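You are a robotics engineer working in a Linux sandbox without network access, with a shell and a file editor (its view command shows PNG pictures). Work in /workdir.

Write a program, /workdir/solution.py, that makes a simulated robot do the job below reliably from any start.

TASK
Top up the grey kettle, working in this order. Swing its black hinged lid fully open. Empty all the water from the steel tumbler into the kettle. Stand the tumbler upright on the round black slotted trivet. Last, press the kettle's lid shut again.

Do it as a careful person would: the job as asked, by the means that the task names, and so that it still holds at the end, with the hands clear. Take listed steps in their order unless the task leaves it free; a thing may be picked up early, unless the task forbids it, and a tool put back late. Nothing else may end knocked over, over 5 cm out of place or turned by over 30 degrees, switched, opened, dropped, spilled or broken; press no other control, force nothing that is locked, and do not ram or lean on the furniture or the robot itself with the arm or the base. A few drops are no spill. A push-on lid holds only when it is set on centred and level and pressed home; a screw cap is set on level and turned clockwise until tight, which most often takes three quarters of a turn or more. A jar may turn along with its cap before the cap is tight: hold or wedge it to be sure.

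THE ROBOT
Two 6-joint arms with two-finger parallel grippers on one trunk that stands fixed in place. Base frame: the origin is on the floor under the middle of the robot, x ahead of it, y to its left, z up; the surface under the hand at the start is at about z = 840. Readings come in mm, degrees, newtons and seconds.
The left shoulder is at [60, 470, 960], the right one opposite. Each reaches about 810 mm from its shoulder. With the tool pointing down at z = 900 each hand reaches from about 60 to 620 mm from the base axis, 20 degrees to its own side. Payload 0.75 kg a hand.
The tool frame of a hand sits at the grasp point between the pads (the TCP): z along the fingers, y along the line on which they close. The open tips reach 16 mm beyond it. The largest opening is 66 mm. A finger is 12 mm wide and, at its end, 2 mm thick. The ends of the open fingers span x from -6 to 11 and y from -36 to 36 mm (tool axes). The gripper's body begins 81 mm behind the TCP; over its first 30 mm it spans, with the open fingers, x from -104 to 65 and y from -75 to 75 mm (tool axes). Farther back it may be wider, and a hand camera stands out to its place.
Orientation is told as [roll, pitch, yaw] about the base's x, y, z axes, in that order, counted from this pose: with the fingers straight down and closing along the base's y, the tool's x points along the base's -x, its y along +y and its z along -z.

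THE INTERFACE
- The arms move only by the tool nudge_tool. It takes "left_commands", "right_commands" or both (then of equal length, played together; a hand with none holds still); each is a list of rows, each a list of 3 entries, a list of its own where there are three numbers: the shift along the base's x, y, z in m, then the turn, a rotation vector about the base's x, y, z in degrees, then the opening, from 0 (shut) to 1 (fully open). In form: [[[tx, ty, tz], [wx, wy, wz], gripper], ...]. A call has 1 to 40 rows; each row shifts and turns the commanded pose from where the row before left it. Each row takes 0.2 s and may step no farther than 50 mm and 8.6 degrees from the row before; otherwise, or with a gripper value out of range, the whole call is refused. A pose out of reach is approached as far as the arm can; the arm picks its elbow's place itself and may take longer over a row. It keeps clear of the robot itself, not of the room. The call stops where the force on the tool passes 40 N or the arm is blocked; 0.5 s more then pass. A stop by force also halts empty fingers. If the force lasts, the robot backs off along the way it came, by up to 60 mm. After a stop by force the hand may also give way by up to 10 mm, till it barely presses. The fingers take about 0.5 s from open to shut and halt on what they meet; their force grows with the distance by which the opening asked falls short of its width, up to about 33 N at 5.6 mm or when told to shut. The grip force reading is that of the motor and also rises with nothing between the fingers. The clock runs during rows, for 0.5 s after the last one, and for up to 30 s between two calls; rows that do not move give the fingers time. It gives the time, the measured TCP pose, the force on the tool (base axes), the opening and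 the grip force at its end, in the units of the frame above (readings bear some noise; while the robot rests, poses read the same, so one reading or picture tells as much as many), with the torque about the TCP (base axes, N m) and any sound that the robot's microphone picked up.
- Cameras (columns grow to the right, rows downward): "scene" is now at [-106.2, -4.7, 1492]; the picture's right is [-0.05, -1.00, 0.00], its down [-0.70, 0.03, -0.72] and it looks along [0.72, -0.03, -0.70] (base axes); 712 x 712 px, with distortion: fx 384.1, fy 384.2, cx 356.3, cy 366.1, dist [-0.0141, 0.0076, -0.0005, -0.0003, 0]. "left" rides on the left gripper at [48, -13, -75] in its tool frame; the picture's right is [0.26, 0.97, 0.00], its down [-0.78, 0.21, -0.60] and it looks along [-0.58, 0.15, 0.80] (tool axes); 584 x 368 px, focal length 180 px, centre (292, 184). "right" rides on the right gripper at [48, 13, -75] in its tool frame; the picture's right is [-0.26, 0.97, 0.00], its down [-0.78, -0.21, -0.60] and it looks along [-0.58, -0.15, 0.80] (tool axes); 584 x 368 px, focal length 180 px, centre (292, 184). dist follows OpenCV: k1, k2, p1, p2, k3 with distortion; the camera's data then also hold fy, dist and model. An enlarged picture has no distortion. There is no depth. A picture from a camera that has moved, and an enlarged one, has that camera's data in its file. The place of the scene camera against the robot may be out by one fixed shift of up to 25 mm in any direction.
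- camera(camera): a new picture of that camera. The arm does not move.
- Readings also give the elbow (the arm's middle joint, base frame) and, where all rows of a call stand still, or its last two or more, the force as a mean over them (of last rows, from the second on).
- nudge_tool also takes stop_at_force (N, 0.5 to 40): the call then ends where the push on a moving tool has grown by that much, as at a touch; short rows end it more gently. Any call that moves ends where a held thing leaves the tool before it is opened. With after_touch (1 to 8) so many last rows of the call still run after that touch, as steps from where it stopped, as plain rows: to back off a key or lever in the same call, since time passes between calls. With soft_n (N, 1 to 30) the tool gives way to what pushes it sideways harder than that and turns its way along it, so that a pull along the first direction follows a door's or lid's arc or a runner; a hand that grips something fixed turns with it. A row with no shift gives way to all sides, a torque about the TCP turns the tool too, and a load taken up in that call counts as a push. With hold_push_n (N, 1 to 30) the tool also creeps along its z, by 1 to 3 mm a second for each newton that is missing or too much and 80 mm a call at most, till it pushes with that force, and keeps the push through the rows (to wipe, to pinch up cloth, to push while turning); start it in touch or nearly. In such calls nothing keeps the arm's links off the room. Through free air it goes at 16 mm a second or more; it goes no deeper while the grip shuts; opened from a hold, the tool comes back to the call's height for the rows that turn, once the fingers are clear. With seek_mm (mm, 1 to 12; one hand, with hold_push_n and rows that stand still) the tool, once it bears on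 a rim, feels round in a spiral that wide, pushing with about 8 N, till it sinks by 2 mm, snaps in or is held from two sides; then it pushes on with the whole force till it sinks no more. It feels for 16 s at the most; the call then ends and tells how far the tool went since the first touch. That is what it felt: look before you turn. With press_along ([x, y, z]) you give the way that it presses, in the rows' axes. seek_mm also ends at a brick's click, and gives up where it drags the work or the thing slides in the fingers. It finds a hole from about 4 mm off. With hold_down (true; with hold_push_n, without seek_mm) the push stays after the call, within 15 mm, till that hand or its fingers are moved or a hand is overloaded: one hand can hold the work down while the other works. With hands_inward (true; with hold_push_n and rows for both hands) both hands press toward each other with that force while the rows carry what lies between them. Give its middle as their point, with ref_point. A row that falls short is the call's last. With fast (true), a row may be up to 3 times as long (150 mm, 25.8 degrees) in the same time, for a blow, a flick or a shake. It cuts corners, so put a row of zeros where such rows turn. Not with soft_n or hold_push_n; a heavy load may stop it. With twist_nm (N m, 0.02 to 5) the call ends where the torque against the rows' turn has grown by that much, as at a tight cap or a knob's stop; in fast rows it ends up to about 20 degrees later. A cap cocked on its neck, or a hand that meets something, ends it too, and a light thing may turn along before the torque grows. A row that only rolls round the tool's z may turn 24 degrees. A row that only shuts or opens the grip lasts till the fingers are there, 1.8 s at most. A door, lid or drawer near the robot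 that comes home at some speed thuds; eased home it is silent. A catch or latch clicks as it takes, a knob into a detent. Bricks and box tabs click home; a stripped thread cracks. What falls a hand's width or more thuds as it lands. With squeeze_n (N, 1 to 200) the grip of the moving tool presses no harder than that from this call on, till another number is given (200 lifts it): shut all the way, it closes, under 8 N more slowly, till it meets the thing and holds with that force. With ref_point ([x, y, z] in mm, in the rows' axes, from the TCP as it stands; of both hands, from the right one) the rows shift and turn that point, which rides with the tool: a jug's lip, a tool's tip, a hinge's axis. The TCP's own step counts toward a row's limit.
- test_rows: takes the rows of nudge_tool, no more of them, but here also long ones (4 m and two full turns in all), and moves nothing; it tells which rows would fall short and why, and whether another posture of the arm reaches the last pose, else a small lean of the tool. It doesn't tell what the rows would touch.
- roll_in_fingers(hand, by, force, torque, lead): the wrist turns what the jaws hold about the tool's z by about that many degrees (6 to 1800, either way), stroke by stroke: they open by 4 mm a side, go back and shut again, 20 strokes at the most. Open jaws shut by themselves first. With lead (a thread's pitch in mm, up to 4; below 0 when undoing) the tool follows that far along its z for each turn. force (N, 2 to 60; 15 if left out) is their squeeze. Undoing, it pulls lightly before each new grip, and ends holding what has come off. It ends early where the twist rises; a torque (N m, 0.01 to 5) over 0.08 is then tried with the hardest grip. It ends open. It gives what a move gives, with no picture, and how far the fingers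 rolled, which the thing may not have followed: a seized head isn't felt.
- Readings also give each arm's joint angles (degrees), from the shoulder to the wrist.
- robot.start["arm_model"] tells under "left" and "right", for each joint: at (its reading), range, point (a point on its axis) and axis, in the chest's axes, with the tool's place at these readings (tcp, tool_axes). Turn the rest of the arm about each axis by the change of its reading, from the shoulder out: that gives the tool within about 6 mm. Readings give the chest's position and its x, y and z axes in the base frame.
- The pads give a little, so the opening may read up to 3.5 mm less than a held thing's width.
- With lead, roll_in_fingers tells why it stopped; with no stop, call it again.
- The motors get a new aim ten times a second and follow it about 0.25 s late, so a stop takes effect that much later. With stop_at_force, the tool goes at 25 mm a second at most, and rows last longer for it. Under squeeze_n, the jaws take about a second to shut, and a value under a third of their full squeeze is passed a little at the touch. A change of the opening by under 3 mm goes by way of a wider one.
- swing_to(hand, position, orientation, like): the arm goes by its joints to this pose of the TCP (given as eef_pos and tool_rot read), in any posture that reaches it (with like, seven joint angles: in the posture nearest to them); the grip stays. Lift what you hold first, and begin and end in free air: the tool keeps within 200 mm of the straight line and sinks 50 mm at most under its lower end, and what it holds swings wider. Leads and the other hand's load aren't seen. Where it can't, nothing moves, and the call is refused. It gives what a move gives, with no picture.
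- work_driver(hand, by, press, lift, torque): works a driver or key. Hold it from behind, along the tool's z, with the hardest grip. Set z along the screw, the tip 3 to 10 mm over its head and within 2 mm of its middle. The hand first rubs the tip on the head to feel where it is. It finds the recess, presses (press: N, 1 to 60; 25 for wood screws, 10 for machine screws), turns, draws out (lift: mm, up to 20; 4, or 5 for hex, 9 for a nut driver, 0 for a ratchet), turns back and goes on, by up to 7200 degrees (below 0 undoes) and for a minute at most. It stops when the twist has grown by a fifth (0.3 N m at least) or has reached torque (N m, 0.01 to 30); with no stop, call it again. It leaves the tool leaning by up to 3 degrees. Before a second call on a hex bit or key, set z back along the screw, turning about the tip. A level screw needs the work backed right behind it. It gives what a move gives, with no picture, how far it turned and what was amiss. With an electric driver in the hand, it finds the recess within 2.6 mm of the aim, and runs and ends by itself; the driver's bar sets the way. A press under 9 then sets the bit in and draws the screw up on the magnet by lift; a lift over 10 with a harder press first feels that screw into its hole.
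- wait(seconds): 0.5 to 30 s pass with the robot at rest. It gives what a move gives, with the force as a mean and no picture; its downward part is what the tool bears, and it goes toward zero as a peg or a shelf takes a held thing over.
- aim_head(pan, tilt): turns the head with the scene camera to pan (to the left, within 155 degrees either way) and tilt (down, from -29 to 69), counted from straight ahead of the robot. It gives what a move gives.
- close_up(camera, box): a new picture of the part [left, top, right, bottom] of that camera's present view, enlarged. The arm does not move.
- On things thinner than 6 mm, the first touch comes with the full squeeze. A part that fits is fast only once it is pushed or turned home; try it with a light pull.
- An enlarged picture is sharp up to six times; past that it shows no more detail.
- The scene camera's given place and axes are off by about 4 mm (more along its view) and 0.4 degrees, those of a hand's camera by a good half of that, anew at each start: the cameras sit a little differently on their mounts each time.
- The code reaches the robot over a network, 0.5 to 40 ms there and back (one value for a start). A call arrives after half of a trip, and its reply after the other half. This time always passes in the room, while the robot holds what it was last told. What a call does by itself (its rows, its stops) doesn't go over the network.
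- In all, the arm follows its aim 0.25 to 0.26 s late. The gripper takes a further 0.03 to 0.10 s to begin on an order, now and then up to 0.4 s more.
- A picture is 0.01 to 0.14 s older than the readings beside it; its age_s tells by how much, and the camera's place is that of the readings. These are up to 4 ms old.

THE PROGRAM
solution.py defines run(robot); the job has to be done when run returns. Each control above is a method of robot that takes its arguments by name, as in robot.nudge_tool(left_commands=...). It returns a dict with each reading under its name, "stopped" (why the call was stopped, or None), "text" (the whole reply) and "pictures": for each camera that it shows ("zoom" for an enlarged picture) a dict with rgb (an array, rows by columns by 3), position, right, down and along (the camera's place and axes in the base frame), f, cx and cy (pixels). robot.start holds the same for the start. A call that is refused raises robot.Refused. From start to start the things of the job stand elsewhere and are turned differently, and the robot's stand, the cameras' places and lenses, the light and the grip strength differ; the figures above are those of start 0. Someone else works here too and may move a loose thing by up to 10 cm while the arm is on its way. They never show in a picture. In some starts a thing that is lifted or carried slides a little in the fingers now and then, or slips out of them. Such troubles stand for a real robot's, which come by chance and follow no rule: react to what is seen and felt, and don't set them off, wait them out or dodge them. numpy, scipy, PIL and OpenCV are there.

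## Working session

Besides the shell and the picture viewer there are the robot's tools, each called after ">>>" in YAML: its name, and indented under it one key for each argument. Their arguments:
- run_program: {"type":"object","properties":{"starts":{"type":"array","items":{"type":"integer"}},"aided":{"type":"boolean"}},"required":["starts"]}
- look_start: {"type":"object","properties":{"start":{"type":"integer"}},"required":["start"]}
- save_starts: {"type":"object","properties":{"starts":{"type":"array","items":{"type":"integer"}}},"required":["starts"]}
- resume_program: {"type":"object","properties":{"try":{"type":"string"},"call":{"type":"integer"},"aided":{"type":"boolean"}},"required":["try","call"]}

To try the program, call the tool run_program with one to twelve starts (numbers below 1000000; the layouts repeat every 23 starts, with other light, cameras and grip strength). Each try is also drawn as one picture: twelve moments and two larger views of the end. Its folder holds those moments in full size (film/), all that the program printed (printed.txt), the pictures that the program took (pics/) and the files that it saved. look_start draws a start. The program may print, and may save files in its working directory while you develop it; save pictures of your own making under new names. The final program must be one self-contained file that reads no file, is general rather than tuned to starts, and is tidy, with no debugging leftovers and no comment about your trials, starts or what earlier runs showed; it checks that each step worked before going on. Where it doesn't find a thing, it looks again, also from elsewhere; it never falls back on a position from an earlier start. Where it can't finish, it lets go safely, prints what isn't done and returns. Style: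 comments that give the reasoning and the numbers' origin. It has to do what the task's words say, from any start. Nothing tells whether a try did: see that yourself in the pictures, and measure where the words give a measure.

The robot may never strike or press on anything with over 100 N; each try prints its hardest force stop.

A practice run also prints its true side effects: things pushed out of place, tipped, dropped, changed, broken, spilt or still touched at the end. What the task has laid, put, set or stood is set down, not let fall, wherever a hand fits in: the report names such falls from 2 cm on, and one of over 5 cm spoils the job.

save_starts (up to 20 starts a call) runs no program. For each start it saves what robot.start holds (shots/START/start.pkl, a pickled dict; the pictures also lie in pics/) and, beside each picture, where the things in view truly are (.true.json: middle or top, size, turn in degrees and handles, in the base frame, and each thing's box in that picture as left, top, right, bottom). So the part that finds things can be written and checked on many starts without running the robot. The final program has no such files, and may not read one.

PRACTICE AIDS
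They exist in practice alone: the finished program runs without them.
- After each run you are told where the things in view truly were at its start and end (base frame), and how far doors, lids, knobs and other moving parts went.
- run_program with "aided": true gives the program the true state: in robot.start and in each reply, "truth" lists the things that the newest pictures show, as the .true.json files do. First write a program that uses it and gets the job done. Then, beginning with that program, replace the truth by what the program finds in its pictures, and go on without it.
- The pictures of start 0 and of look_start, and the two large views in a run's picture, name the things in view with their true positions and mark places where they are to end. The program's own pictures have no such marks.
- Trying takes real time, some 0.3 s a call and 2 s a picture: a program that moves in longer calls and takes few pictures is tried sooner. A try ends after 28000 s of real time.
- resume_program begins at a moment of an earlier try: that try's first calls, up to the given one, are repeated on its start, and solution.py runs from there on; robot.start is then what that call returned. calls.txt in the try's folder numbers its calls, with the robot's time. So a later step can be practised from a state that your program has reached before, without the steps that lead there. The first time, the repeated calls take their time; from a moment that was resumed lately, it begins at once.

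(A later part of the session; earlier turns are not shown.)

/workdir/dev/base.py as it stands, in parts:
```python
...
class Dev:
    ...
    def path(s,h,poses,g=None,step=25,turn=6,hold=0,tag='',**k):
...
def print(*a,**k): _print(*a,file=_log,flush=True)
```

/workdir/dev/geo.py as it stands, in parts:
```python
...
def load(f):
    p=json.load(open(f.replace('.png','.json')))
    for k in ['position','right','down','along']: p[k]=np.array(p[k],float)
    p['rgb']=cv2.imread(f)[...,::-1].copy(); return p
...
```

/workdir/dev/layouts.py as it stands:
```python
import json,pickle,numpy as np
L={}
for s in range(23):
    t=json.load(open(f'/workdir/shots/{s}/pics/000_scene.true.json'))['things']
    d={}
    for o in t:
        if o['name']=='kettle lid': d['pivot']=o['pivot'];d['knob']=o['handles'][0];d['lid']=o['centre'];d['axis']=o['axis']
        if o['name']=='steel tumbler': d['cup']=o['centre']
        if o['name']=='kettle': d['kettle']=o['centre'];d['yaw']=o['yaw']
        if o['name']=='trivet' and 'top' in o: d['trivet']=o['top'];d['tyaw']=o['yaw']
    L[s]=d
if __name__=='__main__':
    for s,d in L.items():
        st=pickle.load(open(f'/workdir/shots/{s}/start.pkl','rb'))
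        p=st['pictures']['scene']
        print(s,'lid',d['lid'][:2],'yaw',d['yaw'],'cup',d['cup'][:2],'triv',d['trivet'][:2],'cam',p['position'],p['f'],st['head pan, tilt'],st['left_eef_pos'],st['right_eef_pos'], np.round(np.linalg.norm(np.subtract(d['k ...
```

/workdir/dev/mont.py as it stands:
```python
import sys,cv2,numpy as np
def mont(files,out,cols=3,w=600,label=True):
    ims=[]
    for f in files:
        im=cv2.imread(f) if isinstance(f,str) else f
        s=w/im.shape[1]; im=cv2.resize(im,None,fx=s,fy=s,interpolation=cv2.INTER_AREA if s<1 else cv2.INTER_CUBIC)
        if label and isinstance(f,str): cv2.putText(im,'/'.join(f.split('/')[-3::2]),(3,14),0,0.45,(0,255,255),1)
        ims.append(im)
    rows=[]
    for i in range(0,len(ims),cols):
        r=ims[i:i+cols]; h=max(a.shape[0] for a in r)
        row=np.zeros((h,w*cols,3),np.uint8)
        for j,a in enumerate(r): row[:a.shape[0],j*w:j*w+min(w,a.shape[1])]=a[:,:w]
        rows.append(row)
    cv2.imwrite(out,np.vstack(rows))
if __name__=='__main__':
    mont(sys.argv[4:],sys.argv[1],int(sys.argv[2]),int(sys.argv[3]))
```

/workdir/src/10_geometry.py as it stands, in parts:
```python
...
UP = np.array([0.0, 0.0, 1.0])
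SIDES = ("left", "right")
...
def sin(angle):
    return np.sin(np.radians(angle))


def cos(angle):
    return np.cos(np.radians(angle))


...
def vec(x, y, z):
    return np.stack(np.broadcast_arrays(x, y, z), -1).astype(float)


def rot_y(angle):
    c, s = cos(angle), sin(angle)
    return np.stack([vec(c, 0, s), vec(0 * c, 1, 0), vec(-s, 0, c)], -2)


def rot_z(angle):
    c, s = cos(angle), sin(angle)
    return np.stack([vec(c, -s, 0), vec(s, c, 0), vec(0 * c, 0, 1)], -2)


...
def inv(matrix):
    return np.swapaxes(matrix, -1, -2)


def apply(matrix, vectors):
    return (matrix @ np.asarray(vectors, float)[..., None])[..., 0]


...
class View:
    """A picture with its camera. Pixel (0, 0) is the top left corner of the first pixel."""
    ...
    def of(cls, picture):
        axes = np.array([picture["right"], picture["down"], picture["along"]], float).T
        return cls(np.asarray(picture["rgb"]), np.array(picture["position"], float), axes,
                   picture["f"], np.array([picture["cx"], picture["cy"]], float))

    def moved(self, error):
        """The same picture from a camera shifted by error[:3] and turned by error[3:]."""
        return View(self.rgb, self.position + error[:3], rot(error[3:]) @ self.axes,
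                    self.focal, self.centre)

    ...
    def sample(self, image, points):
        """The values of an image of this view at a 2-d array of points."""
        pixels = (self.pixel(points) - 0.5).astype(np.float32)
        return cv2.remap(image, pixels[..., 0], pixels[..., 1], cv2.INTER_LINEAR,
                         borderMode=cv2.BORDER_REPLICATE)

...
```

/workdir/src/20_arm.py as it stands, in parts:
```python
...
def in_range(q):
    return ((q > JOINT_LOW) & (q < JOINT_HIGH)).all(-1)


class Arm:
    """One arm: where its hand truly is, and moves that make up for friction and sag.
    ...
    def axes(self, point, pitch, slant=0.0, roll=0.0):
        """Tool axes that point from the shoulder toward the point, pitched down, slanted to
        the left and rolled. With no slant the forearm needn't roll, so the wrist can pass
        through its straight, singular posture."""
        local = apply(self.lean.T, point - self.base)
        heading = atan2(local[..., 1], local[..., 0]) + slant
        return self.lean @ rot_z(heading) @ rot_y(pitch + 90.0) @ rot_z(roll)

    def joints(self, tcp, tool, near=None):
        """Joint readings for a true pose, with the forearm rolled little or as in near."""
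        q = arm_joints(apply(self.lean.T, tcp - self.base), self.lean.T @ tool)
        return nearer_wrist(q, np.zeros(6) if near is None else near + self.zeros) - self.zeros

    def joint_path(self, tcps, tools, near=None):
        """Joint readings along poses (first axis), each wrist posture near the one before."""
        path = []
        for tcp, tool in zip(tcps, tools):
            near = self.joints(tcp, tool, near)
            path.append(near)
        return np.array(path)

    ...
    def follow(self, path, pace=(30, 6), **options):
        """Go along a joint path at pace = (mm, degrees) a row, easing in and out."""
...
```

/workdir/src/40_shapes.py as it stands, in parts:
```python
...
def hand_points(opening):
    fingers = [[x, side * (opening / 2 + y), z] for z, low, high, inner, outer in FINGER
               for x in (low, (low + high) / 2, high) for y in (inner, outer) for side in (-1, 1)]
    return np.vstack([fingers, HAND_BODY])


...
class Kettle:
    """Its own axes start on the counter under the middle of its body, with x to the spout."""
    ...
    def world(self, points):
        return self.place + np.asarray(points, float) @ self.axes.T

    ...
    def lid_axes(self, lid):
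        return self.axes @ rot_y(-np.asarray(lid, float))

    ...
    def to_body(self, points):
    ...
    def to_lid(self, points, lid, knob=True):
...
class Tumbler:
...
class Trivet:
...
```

View /workdir/dev/a.png

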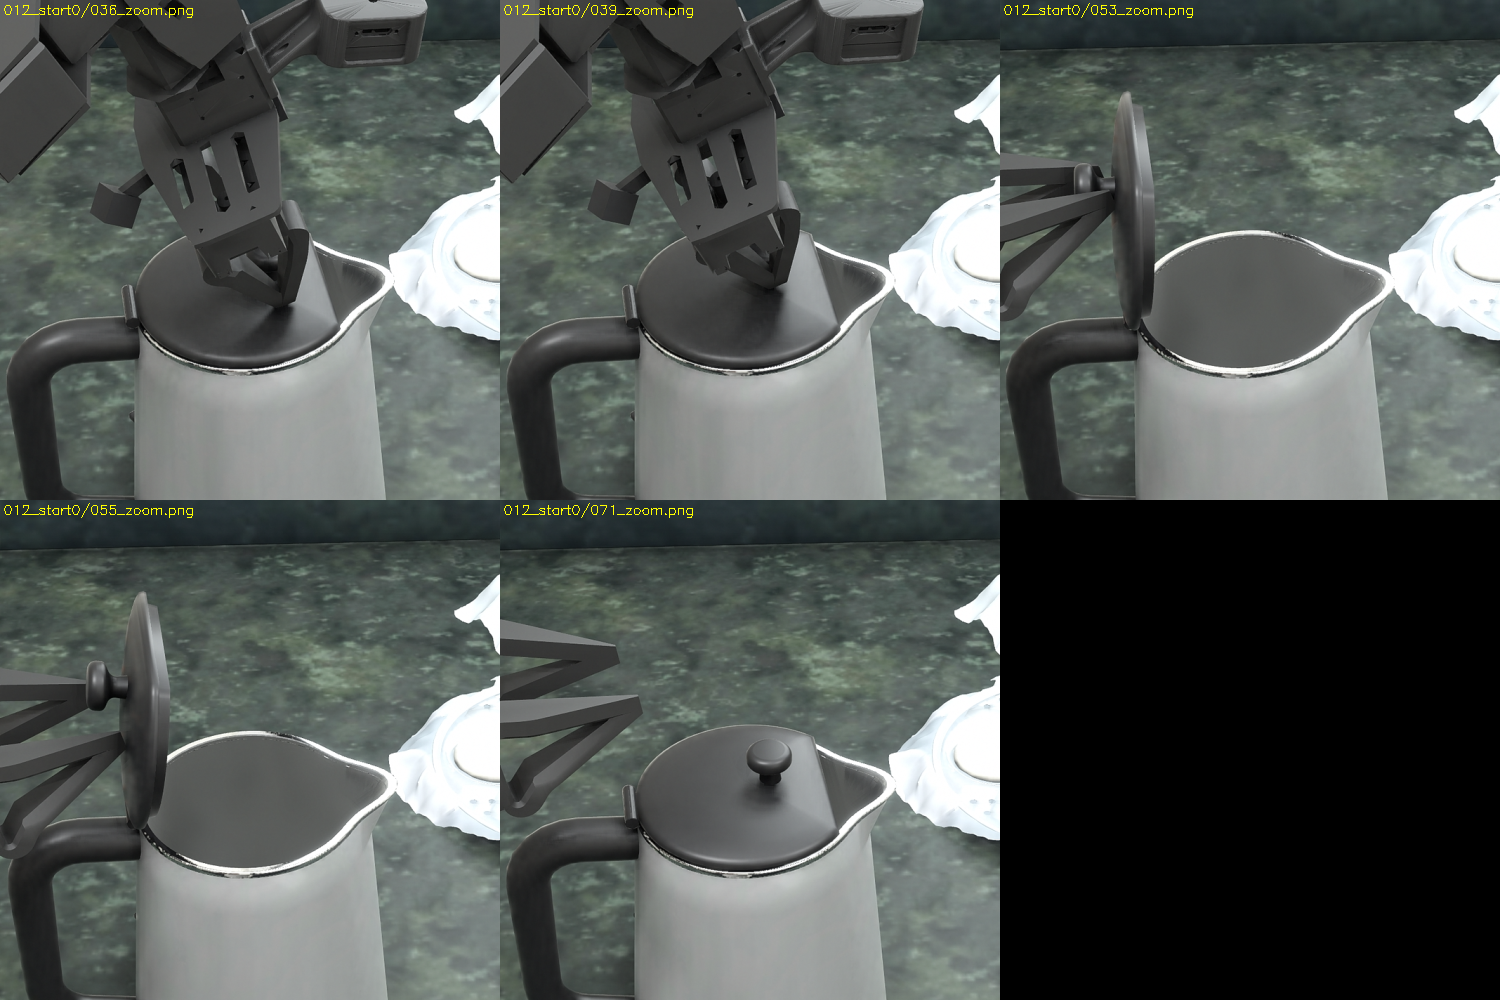

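```bash
cd /workdir && python3 dev/layouts.py | cut -c1-110 && python3 dev/mont.py dev/a.png 6 330 $(for s in $(seq 0 22); do echo shots/$s/pics/000_scene.png; done)
```

```text
0 lid [444.0, 23.0] yaw 99.0 cup [264.0, 50.0] triv [470.0, -235.0] cam [-106.2   -4.7 1492. ] 384.1 [-2.7, 44
1 lid [499.0, 77.0] yaw -27.0 cup [316.0, -201.0] triv [473.0, -168.0] cam [-102.1    7.4 1499.6] 281.8 [4.0, 
2 lid [415.0, 61.0] yaw 27.0 cup [385.0, -117.0] triv [390.0, -306.0] cam [-101.7  -20.4 1503.8] 278.0 [-11.0,
3 lid [520.0, 40.0] yaw 100.0 cup [339.0, -20.0] triv [405.0, -269.0] cam [-105.7  -20.1 1496. ] 309.2 [-11.2,
4 lid [464.0, 52.0] yaw 82.0 cup [348.0, -244.0] triv [526.0, -178.0] cam [-108.3    7.4 1489.2] 298.8 [4.3, 4
5 lid [513.0, 39.0] yaw 46.0 cup [263.0, -25.0] triv [415.0, -226.0] cam [-1.044e+02 -1.100e+00  1.495e+03] 31
6 lid [469.0, 104.0] yaw -55.0 cup [265.0, -1.0] triv [361.0, -229.0] cam [-105.8  -12.6 1493.9] 276.3 [-7.1, 
7 lid [549.0, 34.0] yaw -76.0 cup [287.0, -97.0] triv [362.0, -274.0] cam [-103.7  -25.3 1501.8] 297.4 [-13.7,
8 lid [595.0, 121.0] yaw 149.0 cup [345.0, 17.0] triv [420.0, -226.0] cam [-106.2   10.1 1492.8] 299.8 [5.8, 4
9 lid [498.0, 149.0] yaw 86.0 cup [280.0, -105.0] triv [452.0, -181.0] cam [-105.3    3.9 1493.7] 321.4 [2.2, 
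10 lid [557.0, 99.0] yaw 25.0 cup [295.0, -199.0] triv [457.0, -210.0] cam [-108.5   -8.9 1488.9] 385.3 [-5.2,
11 lid [524.0, 223.0] yaw -15.0 cup [268.0, 110.0] triv [460.0, -130.0] cam [-108.6    8.  1488.7] 359.7 [4.6,
12 lid [541.0, 105.0] yaw 91.0 cup [323.0, 121.0] triv [438.0, -115.0] cam [-111.1   -2.8 1484.7] 280.7 [-1.7,
13 lid [633.0, 183.0] yaw 37.0 cup [436.0, 110.0] triv [378.0, -134.0] cam [ -99.9   19.  1507.1] 327.5 [10.1,
14 lid [617.0, 210.0] yaw 123.0 cup [347.0, 83.0] triv [352.0, -138.0] cam [-108.1    3.2 1489.2] 365.7 [1.9, 
15 lid [446.0, 59.0] yaw 85.0 cup [362.0, -110.0] triv [399.0, -296.0] cam [-101.1  -14.5 1502.9] 382.9 [-7.8,
16 lid [395.0, 38.0] yaw 101.0 cup [283.0, -161.0] triv [340.0, -361.0] cam [-106.   -13.4 1493.7] 366.4 [-7.5
17 lid [357.0, 87.0] yaw 34.0 cup [282.0, -185.0] triv [460.0, -180.0] cam [-119.4   14.1 1475.8] 307.2 [9.1, 
18 lid [574.0, 35.0] yaw 174.0 cup [287.0, -67.0] triv [460.0, -180.0] cam [-104.8  -13.5 1495.8] 308.4 [-7.5,
19 lid [436.0, 74.0] yaw -62.0 cup [265.0, -168.0] triv [365.0, -329.0] cam [-107.4  -16.9 1492.4] 277.8 [-9.6
20 lid [446.0, 91.0] yaw 32.0 cup [287.0, -81.0] triv [420.0, -232.0] cam [-109.8  -13.5 1487.8] 299.3 [-7.9, 
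21 lid [508.0, 48.0] yaw -23.0 cup [304.0, -95.0] triv [460.0, -280.0] cam [-110.6   -5.8 1485.6] 339.2 [-3.4,
22 lid [533.0, 91.0] yaw 20.0 cup [334.0, 7.0] triv [496.0, -202.0] cam [-100.3  -11.8 1503.9] 379.2 [-6.3, 37
```

View /workdir/dev/a.png

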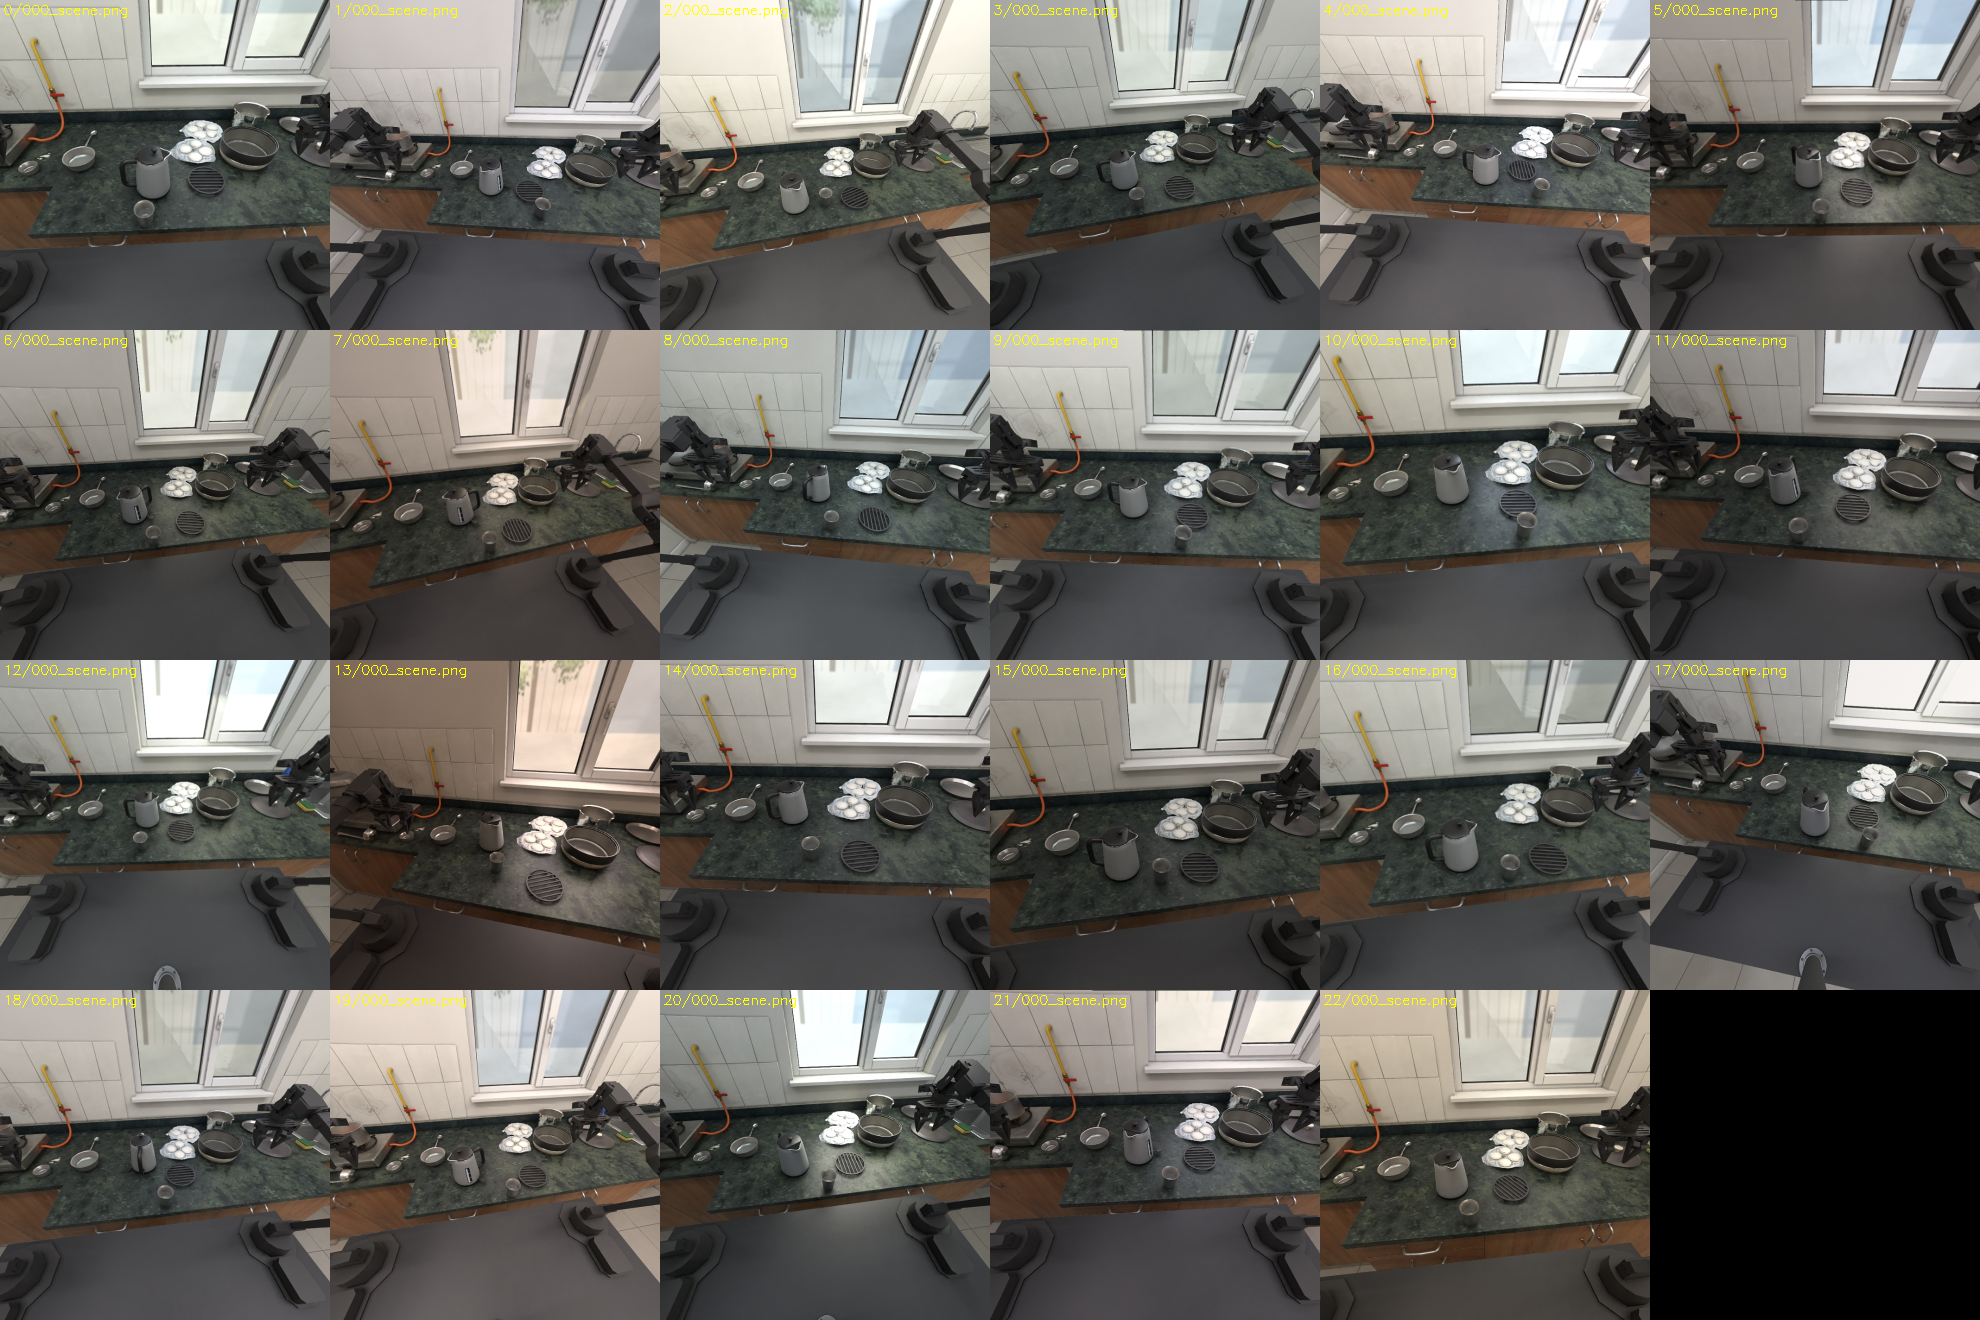

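```bash
cd /workdir && cat > src/50_plans.py <<'EOF'


# ------------------------------------------------------------------ plans
# A plan is chosen from many candidate paths at once. Their poses are arrays whose first axis
# runs along the path and whose second runs over the candidates.

def choices(*options):
    """All combinations of the options, one flat array for each."""
    return [grid.ravel().astype(float) for grid in np.meshgrid(*options, indexing="ij")]


def placed(points, origins, axes):
    """Points of a body at each of these poses."""
    return origins[..., None, :] + points @ inv(axes)


def strain(q):
    """How ill a joint path suits the arm; infinite where it cannot be followed.

    A stretched arm is the least exact, and a wrist roll that races ahead of the other joints
    tells of a path close by the wrist's singular posture.
    """
    step = abs(np.diff(q, axis=0)).max((0, -1), initial=0)
    stretch = np.maximum(65 - q[..., 2].min(0), 0)
    cost = (stretch / 15) ** 2 + (np.maximum(step - 8, 0) / 6) ** 2
    return np.where(in_range(q).all(0) & (step < 22), cost, np.inf)


def best(cost, spare):
    """The index and total cost of the best candidate that has room, or (None, inf).

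    spare(indices) gives how many mm those candidates have beyond what they need. That is the
    slow part, so it is asked in order of cost until no better candidate can follow.
    """
    order = np.argsort(cost)[:np.isfinite(cost).sum()]
    winner, lowest = None, np.inf
    for first in range(0, len(order), 30):
        some = order[first:first + 30]
        if cost[some[0]] >= lowest:
            break
        room = spare(some)
        total = np.where(room > 0, cost[some] + (np.maximum(12 - room, 0) / 6) ** 2, np.inf)
        if total.min() < lowest:
            winner, lowest = some[total.argmin()], total.min()
    return winner, lowest


class LidGrip:
    """A pinch on the lid's knob that rides with the lid from shut to open.

    In the lid's axes the fingers close level, along the heading `turn`, and the tool leans
    by `lean` about that line. A rigid pinch leaves the light kettle at rest, so the lean
    changes on the way, by `swivel`, only where the arm could not follow otherwise.
    """

    POINT = np.array([3.0, 0, 6])           # the middle of the pads, in tool axes
    WIDTH = 46.0                            # opening that leaves 11 mm on each side of the knob
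    BACK = 60.0                             # how far off the hand waits

    def __init__(self, arm, turn, lean, swivel):
        self.arm, self.turn, self.lean, self.swivel = arm, turn, lean, swivel

    def pose(self, kettle, lid, back=0.0):
        lean = self.lean + self.swivel * lid / kettle.OPEN
        tool = kettle.lid_axes(lid) @ rot_z(self.turn) @ rot_y(180 + lean)
        return kettle.on_lid(kettle.KNOB, lid) - apply(tool, self.POINT + vec(0, 0, back)), tool

    @classmethod
    def plan(cls, arms, kettle):
        lids = np.r_[0, 0, np.linspace(0, kettle.OPEN + 4, 16), [kettle.OPEN] * 2][:, None]
        backs = np.r_[cls.BACK, cls.BACK / 2, np.zeros(16), cls.BACK / 2, cls.BACK][:, None]
        turn, lean, end = choices(np.arange(0, 360, 10), *[np.arange(-70, 71, 10)] * 2)
        tcps, tools = cls(None, turn, lean, end - lean).pose(kettle, lids, backs)
        # A swivel about any line but the hinge's twists the kettle as well.
        twist = abs(end - lean) / 25 * (1 + abs(sin(turn))) + (abs(lean) / 70) ** 4 + (abs(end) / 70) ** 4
        body = placed(hand_points(cls.WIDTH), np.zeros(3), np.eye(3))

        def spare(some):
            points = placed(body, tcps[:, some], tools[:, some])
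            on_lid = [kettle.to_lid(at, lid, knob=False) for at, lid in zip(points, lids[:, 0])]
            # The fingertips are meant to come near the lid; the rest keeps well off.
            needed = np.where(body[:, 2] > -25, -9, 4)
            return np.minimum(on_lid - needed, kettle.to_body(points) - 6).min((0, 2))

        plans = []
        for arm in arms:
            index, cost = best(strain(arm.joint_path(tcps, tools)) + twist, spare)
            if index is not None:
                plans.append((cost, cls(arm, turn[index], lean[index], (end - lean)[index])))
        return plans
EOF
cat > dev/off.py <<'EOF'
import sys,glob,pickle,time
sys.path.insert(0,'/workdir/dev')
from layouts import L
exec(''.join(open(f).read() for f in sorted(glob.glob('/workdir/src/[1-8]*.py'))))
np.set_printoptions(precision=1,suppress=True,linewidth=200)
class Fake:
    start=pickle.load(open('/workdir/shots/0/start.pkl','rb'))
arms=[Arm(Fake,s) for s in SIDES]
def lay(s):
    d=L[s]; y=d['yaw']; o=np.array(d['pivot'])-61.5*vec(cos(y),sin(y),0)
    return Kettle(o[0],o[1],y+180),Tumbler(*d['cup'][:2]),Trivet(*d['trivet'][:2])
EOF
cat > dev/p1.py <<'EOF'
exec(open('/workdir/dev/off.py').read())
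for s in range(23):
    K,C,T=lay(s); t=time.time(); out=''
    for c,g in LidGrip.plan(arms,K):
        q=g.arm.joint_path(*g.pose(K,np.linspace(0,86,16)))
        out+=f' | {g.arm.side} c{c:.1f} turn {g.turn:.0f} lean {g.lean:.0f} sw {g.swivel:.0f} elb {q[:,2].min():.0f} step {abs(np.diff(q,axis=0)).max():.0f}'
    print(s,K.heading,round(time.time()-t,1),out)
EOF
python3 dev/p1.py
```

```text
0 279.0 0.5  | left c1.6 turn 260 lean 60 sw 0 elb 64 step 12
1 153.0 0.2  | right c6.2 turn 100 lean 70 sw 0 elb 40 step 4
2 207.0 0.3  | left c0.8 turn 270 lean 50 sw 0 elb 72 step 7
3 280.0 0.4  | left c2.2 turn 200 lean 50 sw -30 elb 64 step 9
4 262.0 0.4  | left c0.8 turn 30 lean -40 sw 0 elb 65 step 10
5 226.0 0.3  | left c0.8 turn 250 lean 50 sw 0 elb 65 step 7
6 125.0 0.3  | right c2.4 turn 120 lean 60 sw 0 elb 51 step 11
7 104.0 0.3  | right c3.5 turn 310 lean -70 sw 30 elb 61 step 11
8 329.0 0.3  | left c2.7 turn 210 lean 60 sw -20 elb 61 step 12
9 266.0 0.3  | left c0.5 turn 220 lean 30 sw 0 elb 69 step 9
10 205.0 0.2  | left c4.4 turn 80 lean -70 sw 0 elb 42 step 6
11 165.0 0.2 
12 271.0 0.3  | left c1.1 turn 30 lean -40 sw 0 elb 56 step 11
13 217.0 0.2  | left c6.8 turn 250 lean 70 sw 0 elb 36 step 5
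14 303.0 0.4  | left c1.9 turn 0 lean -50 sw 30 elb 59 step 7
15 265.0 0.3  | left c0.9 turn 210 lean 30 sw 0 elb 60 step 10
16 281.0 0.5  | left c1.3 turn 260 lean 60 sw 0 elb 73 step 10
17 214.0 0.4  | left c0.5 turn 110 lean -30 sw 0 elb 72 step 8
18 354.0 0.4  | left c3.0 turn 160 lean 60 sw -40 elb 60 step 9 | right c4.5 turn 40 lean -70 sw 30 elb 51 step 12
19 118.0 0.3  | right c2.2 turn 300 lean -50 sw 10 elb 53 step 11
20 212.0 0.3  | left c0.8 turn 270 lean 50 sw 0 elb 73 step 7
21 157.0 0.2 
22 200.0 0.3  | left c4.4 turn 80 lean -70 sw 0 elb 42 step 6
```

```bash
cd /workdir && cat dev/geo.py | head -40; cat dev/t5.py | head -40; sed -n 7,8p runs/012_start0/log.txt
```

```text
import json,cv2,numpy as np
def load(f):
    p=json.load(open(f.replace('.png','.json')))
    for k in ['position','right','down','along']: p[k]=np.array(p[k],float)
    p['rgb']=cv2.imread(f)[...,::-1].copy(); return p
def proj(p,X):
    d=np.asarray(X,float)-p['position']; z=d@p['along']
    return np.stack([p['cx']+p['f']*(d@p['right'])/z, p['cy']+p.get('fy',p['f'])*(d@p['down'])/z],-1)
def ray(p,uv):
    uv=np.asarray(uv,float)
    return p['along']+((uv[...,0]-p['cx'])/p['f'])[...,None]*p['right']+((uv[...,1]-p['cy'])/p['f'])[...,None]*p['down']
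def onz(p,uv,z):
    r=ray(p,uv); return p['position']+r*((z-p['position'][2])/r[...,2])[...,None]
def circ(c,r,n=90):
    a=np.linspace(0,2*np.pi,n,endpoint=False); return np.array(c)+r*np.stack([np.cos(a),np.sin(a),0*a],1)
def draw(im,uv,col=(0,255,0),s=1,closed=True):
    cv2.polylines(im,[np.round((uv*s+(s-1)/2)*16).astype(np.int32)],closed,col,1,cv2.LINE_AA,4)
from bund import *
import geo
def chart(p,O,ex,ey,xr,yr,s=4,step=10,gain=1.5):
    xs=np.arange(xr[0],xr[1],1/s)+.5/s; ys=np.arange(yr[1],yr[0],-1/s)-.5/s
    X=np.array(O)+xs[None,:,None]*np.array(ex)+ys[:,None,None]*np.array(ey)
    uv=proj(p,X).astype(np.float32)-.5
    im=cv2.remap(cv2.convertScaleAbs(p['rgb'][...,::-1],alpha=gain),uv[...,0],uv[...,1],cv2.INTER_CUBIC)
    for x in range(-300,300,step):
        for y in range(-300,300,step):
            u,v=int((x-xr[0])*s),int((yr[1]-y)*s); big=x%50==0 and y%50==0
            cv2.circle(im,(u,v),2 if big else 1,(0,0,255) if big else (0,255,0),-1)
            if big: cv2.putText(im,f'{x},{y}',(u+3,v-3),0,.4,(0,255,255),1)
    return im
if __name__=='__main__':
    x=np.array([2.66,-1.23,-5.87,-0.06,-0.14,-0.43])
    p=moved(geo.load('/workdir/runs/004_start0/pics/001_zoom.png'),x); q=moved(geo.load('/workdir/runs/004_start0/pics/002_zoom.png'),x)
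    a=np.radians(99.2); h=np.array([np.cos(a),np.sin(a),0]); n=np.cross(h,[0,0,1]); O=np.array([445.5,23,840])
    A=chart(p,O,-h,[0,0,1],(-160,100),(-10,240),4)
    B=chart(q,O+[0,0,196],-h,n,(-80,95),(-62.5,62.5),4)
    C=chart(q,O,-h,[0,0,1],(-80,95),(145,270),4)
    cv2.imwrite('/workdir/dev/a.png',np.hstack([A,np.vstack([B,C])]))
misfit 0.07156418436426293 0.935244083404541
[3.88, -1.91, -6.11, -0.1, -0.16, 0.03, -1.16, 0.76, -0.49, 3.38, -0.97, 0.94, 0.14, -0.7, -0.04, 0.02, -0.0, 0.51, -0.71, -0.1, -0.1, -0.24, 0.02, 0.0, 0.0, 0.0, 0.0, 0.0, 0.0, 0.0, 0.0, 0.0, 0.0, 0.0, 0.0, 0.0, 0.0, 0.0, 0.0, 0.0]
```

```bash
cd /workdir && cat >> dev/off.py <<'EOF'
import json
def loadview(f,err=np.zeros(6)):
    p=json.load(open(f.replace('.png','.json'))); p['rgb']=cv2.imread(f)[...,::-1].copy(); return View.of(p).moved(np.array(err,float))
def chart(v,O,ex,ey,xr,yr,s=4,step=10,gain=1.5):
    xs=np.arange(xr[0],xr[1],1/s)+.5/s; ys=np.arange(yr[1],yr[0],-1/s)-.5/s
    X=np.array(O)+xs[None,:,None]*np.array(ex)+ys[:,None,None]*np.array(ey)
    im=v.sample(cv2.convertScaleAbs(v.rgb[...,::-1],alpha=gain),X)
    for x in range(-400,400,step):
        for y in range(-400,400,step):
            u,w=int((x-xr[0])*s),int((yr[1]-y)*s); big=x%50==0 and y%50==0
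            cv2.circle(im,(u,w),2 if big else 1,(0,0,255) if big else (0,255,0),-1)
            if big: cv2.putText(im,f'{x},{y}',(u+3,w-3),0,.4,(0,255,255),1)
    return im
EOF
cat > dev/p2.py <<'EOF'
exec(open('/workdir/dev/off.py').read())
e=[3.88, -1.91, -6.11, -0.1, -0.16, 0.03]
a=loadview('runs/012_start0/pics/053_zoom.png',e); b=loadview('runs/012_start0/pics/055_zoom.png',e); c=loadview('runs/012_start0/pics/071_zoom.png',e)
K=Kettle(443.3,21.5,278)
x,y=K.axes[:,0],K.axes[:,1]
A=chart(b,K.world([0,0,196]),x,y,(-75,90),(-70,70),5); B=chart(c,K.world([0,0,199]),x,y,(-75,90),(-70,70),5)
C=chart(a,K.world([0,0,0]),x,UP,(-110,55),(180,320),5); 
D=chart(c,K.world([0,0,0]),x,UP,(-75,90),(130,270),5); 
cv2.imwrite('dev/a.png',np.vstack([np.hstack([A,B]),np.hstack([C,D])]))
EOF
python3 dev/p2.py
```

```text
(no output)
```

View /workdir/dev/a.png

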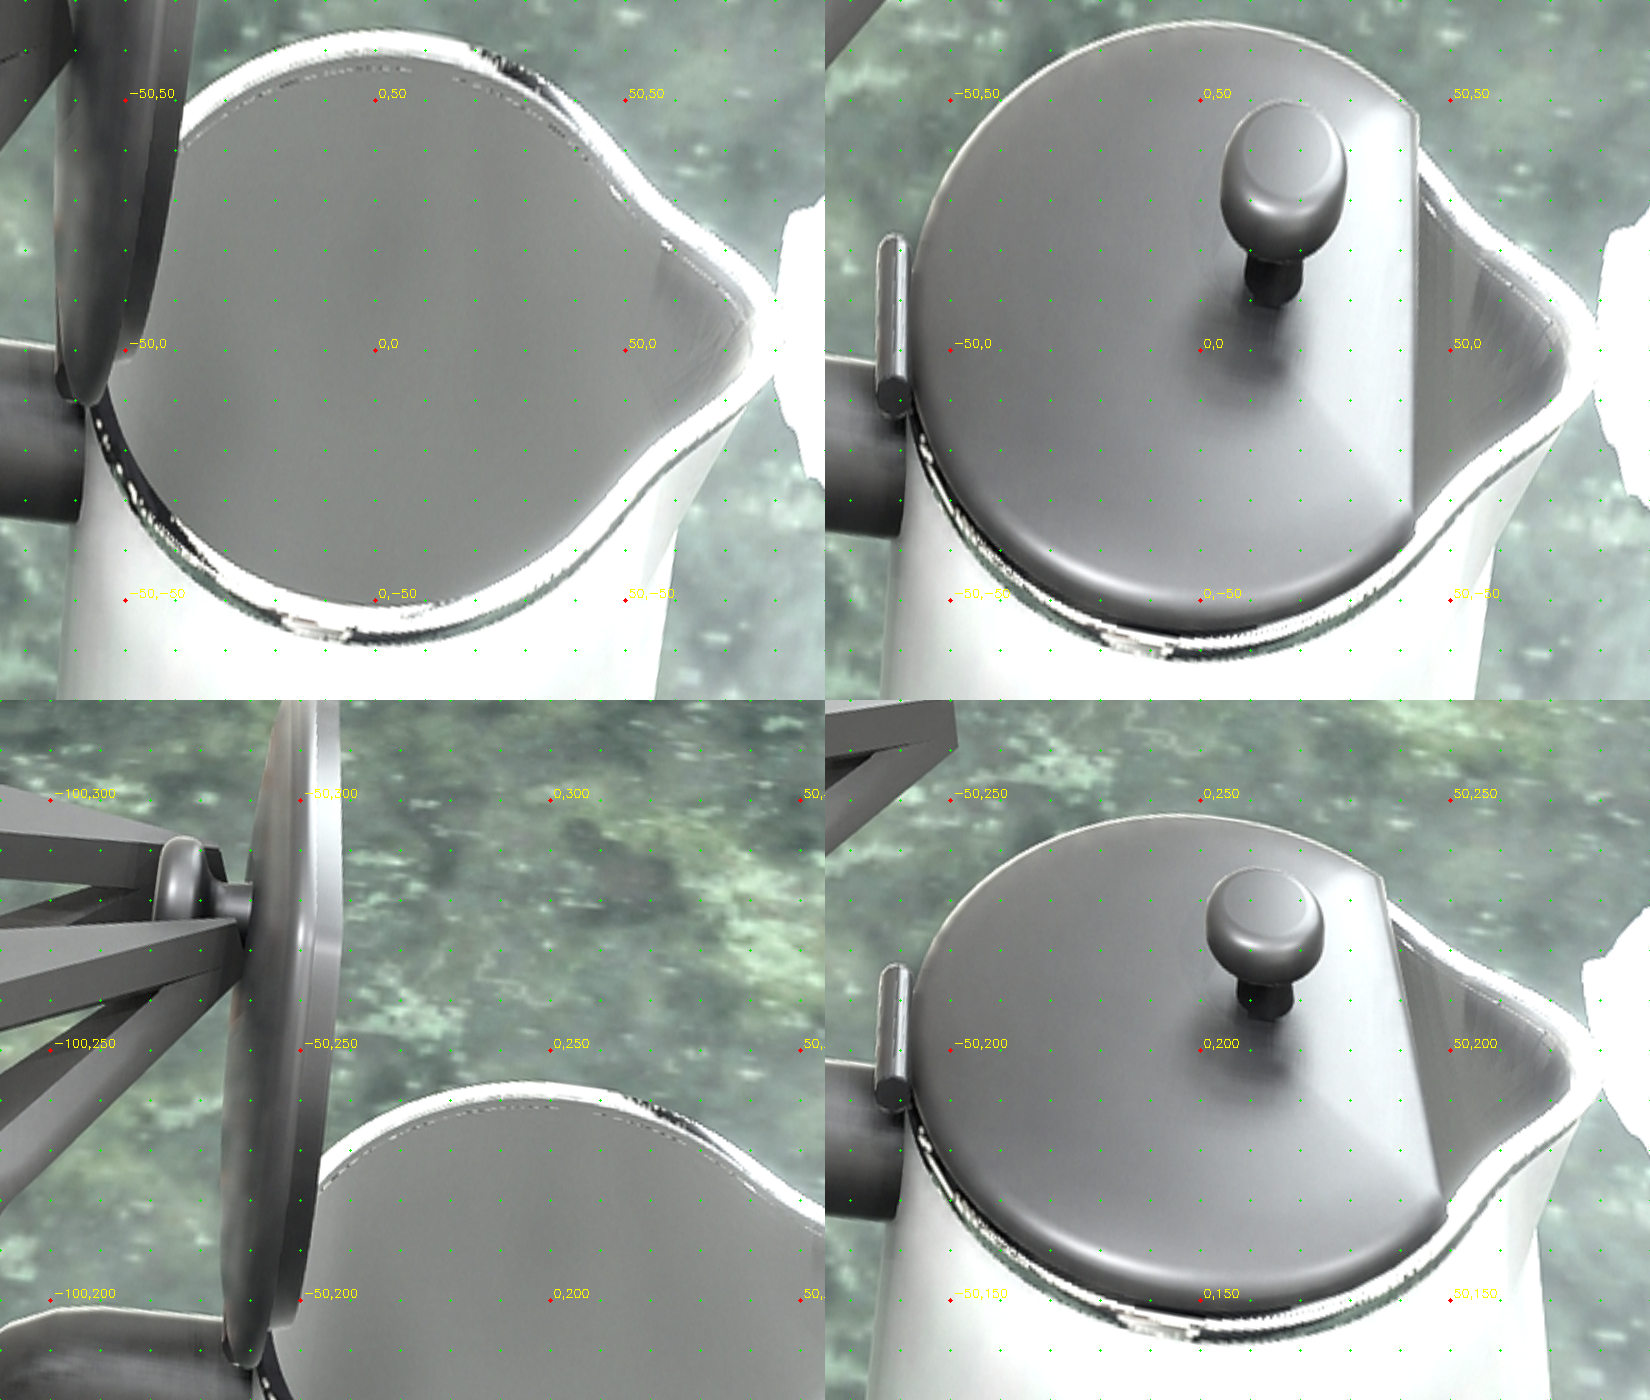

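```bash
cd /workdir && cat > dev/p3.py <<'EOF'
exec(open('/workdir/dev/off.py').read())
for s in (1,6,7,10,11,13,18,19,21,22):
    K,C,T=lay(s); out=''
    for arm in arms:
        for Lm in (60,70,80,90):
            turn=np.arange(0,360,5.); g=LidGrip(arm,turn,Lm+0*turn,0); q=arm.joints(*g.pose(K,84+0*turn)); i=q[:,2].argmax()
            out+=f' {Lm}: {q[i,2]:3.0f}@{turn[i]:3.0f}'
        out+=' |'
    print(s,K.heading,out)
EOF
python3 dev/p3.py
```

```text
1 153.0  60:  11@  0 70:  11@  0 80:  11@  0 90:  11@  0 | 60:  11@  0 70:  40@100 80:  55@100 90:  64@100 |
6 125.0  60:  11@  0 70:  11@  0 80:  11@  0 90:  11@  0 | 60:  77@105 70:  81@105 80:  82@105 90:  79@105 |
7 104.0  60:  11@  0 70:  11@  0 80:  11@  0 90:  11@  0 | 60:  87@105 70:  87@105 80:  84@105 90:  78@105 |
10 205.0  60:  11@  0 70:  46@260 80:  63@260 90:  74@260 | 60:  11@  0 70:  11@  0 80:  11@  0 90:  11@  0 |
11 165.0  60:  11@  0 70:  11@  0 80:  11@  0 90:  30@230 | 60:  11@  0 70:  11@  0 80:  11@  0 90:  11@  0 |
13 217.0  60:  11@  0 70:  38@260 80:  57@260 90:  69@260 | 60:  11@  0 70:  11@  0 80:  11@  0 90:  11@  0 |
18 354.0  60:  97@120 70:  92@120 80:  84@120 90:  73@120 | 60:  84@250 70:  82@250 80:  76@250 90:  68@250 |
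19 118.0  60:  11@  0 70:  11@  0 80:  11@  0 90:  11@  0 | 60:  96@105 70:  97@105 80:  96@105 90:  92@105 |
21 157.0  60:  11@  0 70:  11@  0 80:  11@  0 90:  11@  0 | 60:  11@  0 70:  33@100 80:  52@100 90:  63@100 |
22 200.0  60:  11@  0 70:  46@260 80:  63@260 90:  75@260 | 60:  11@  0 70:  11@  0 80:  11@  0 90:  11@  0 |
```

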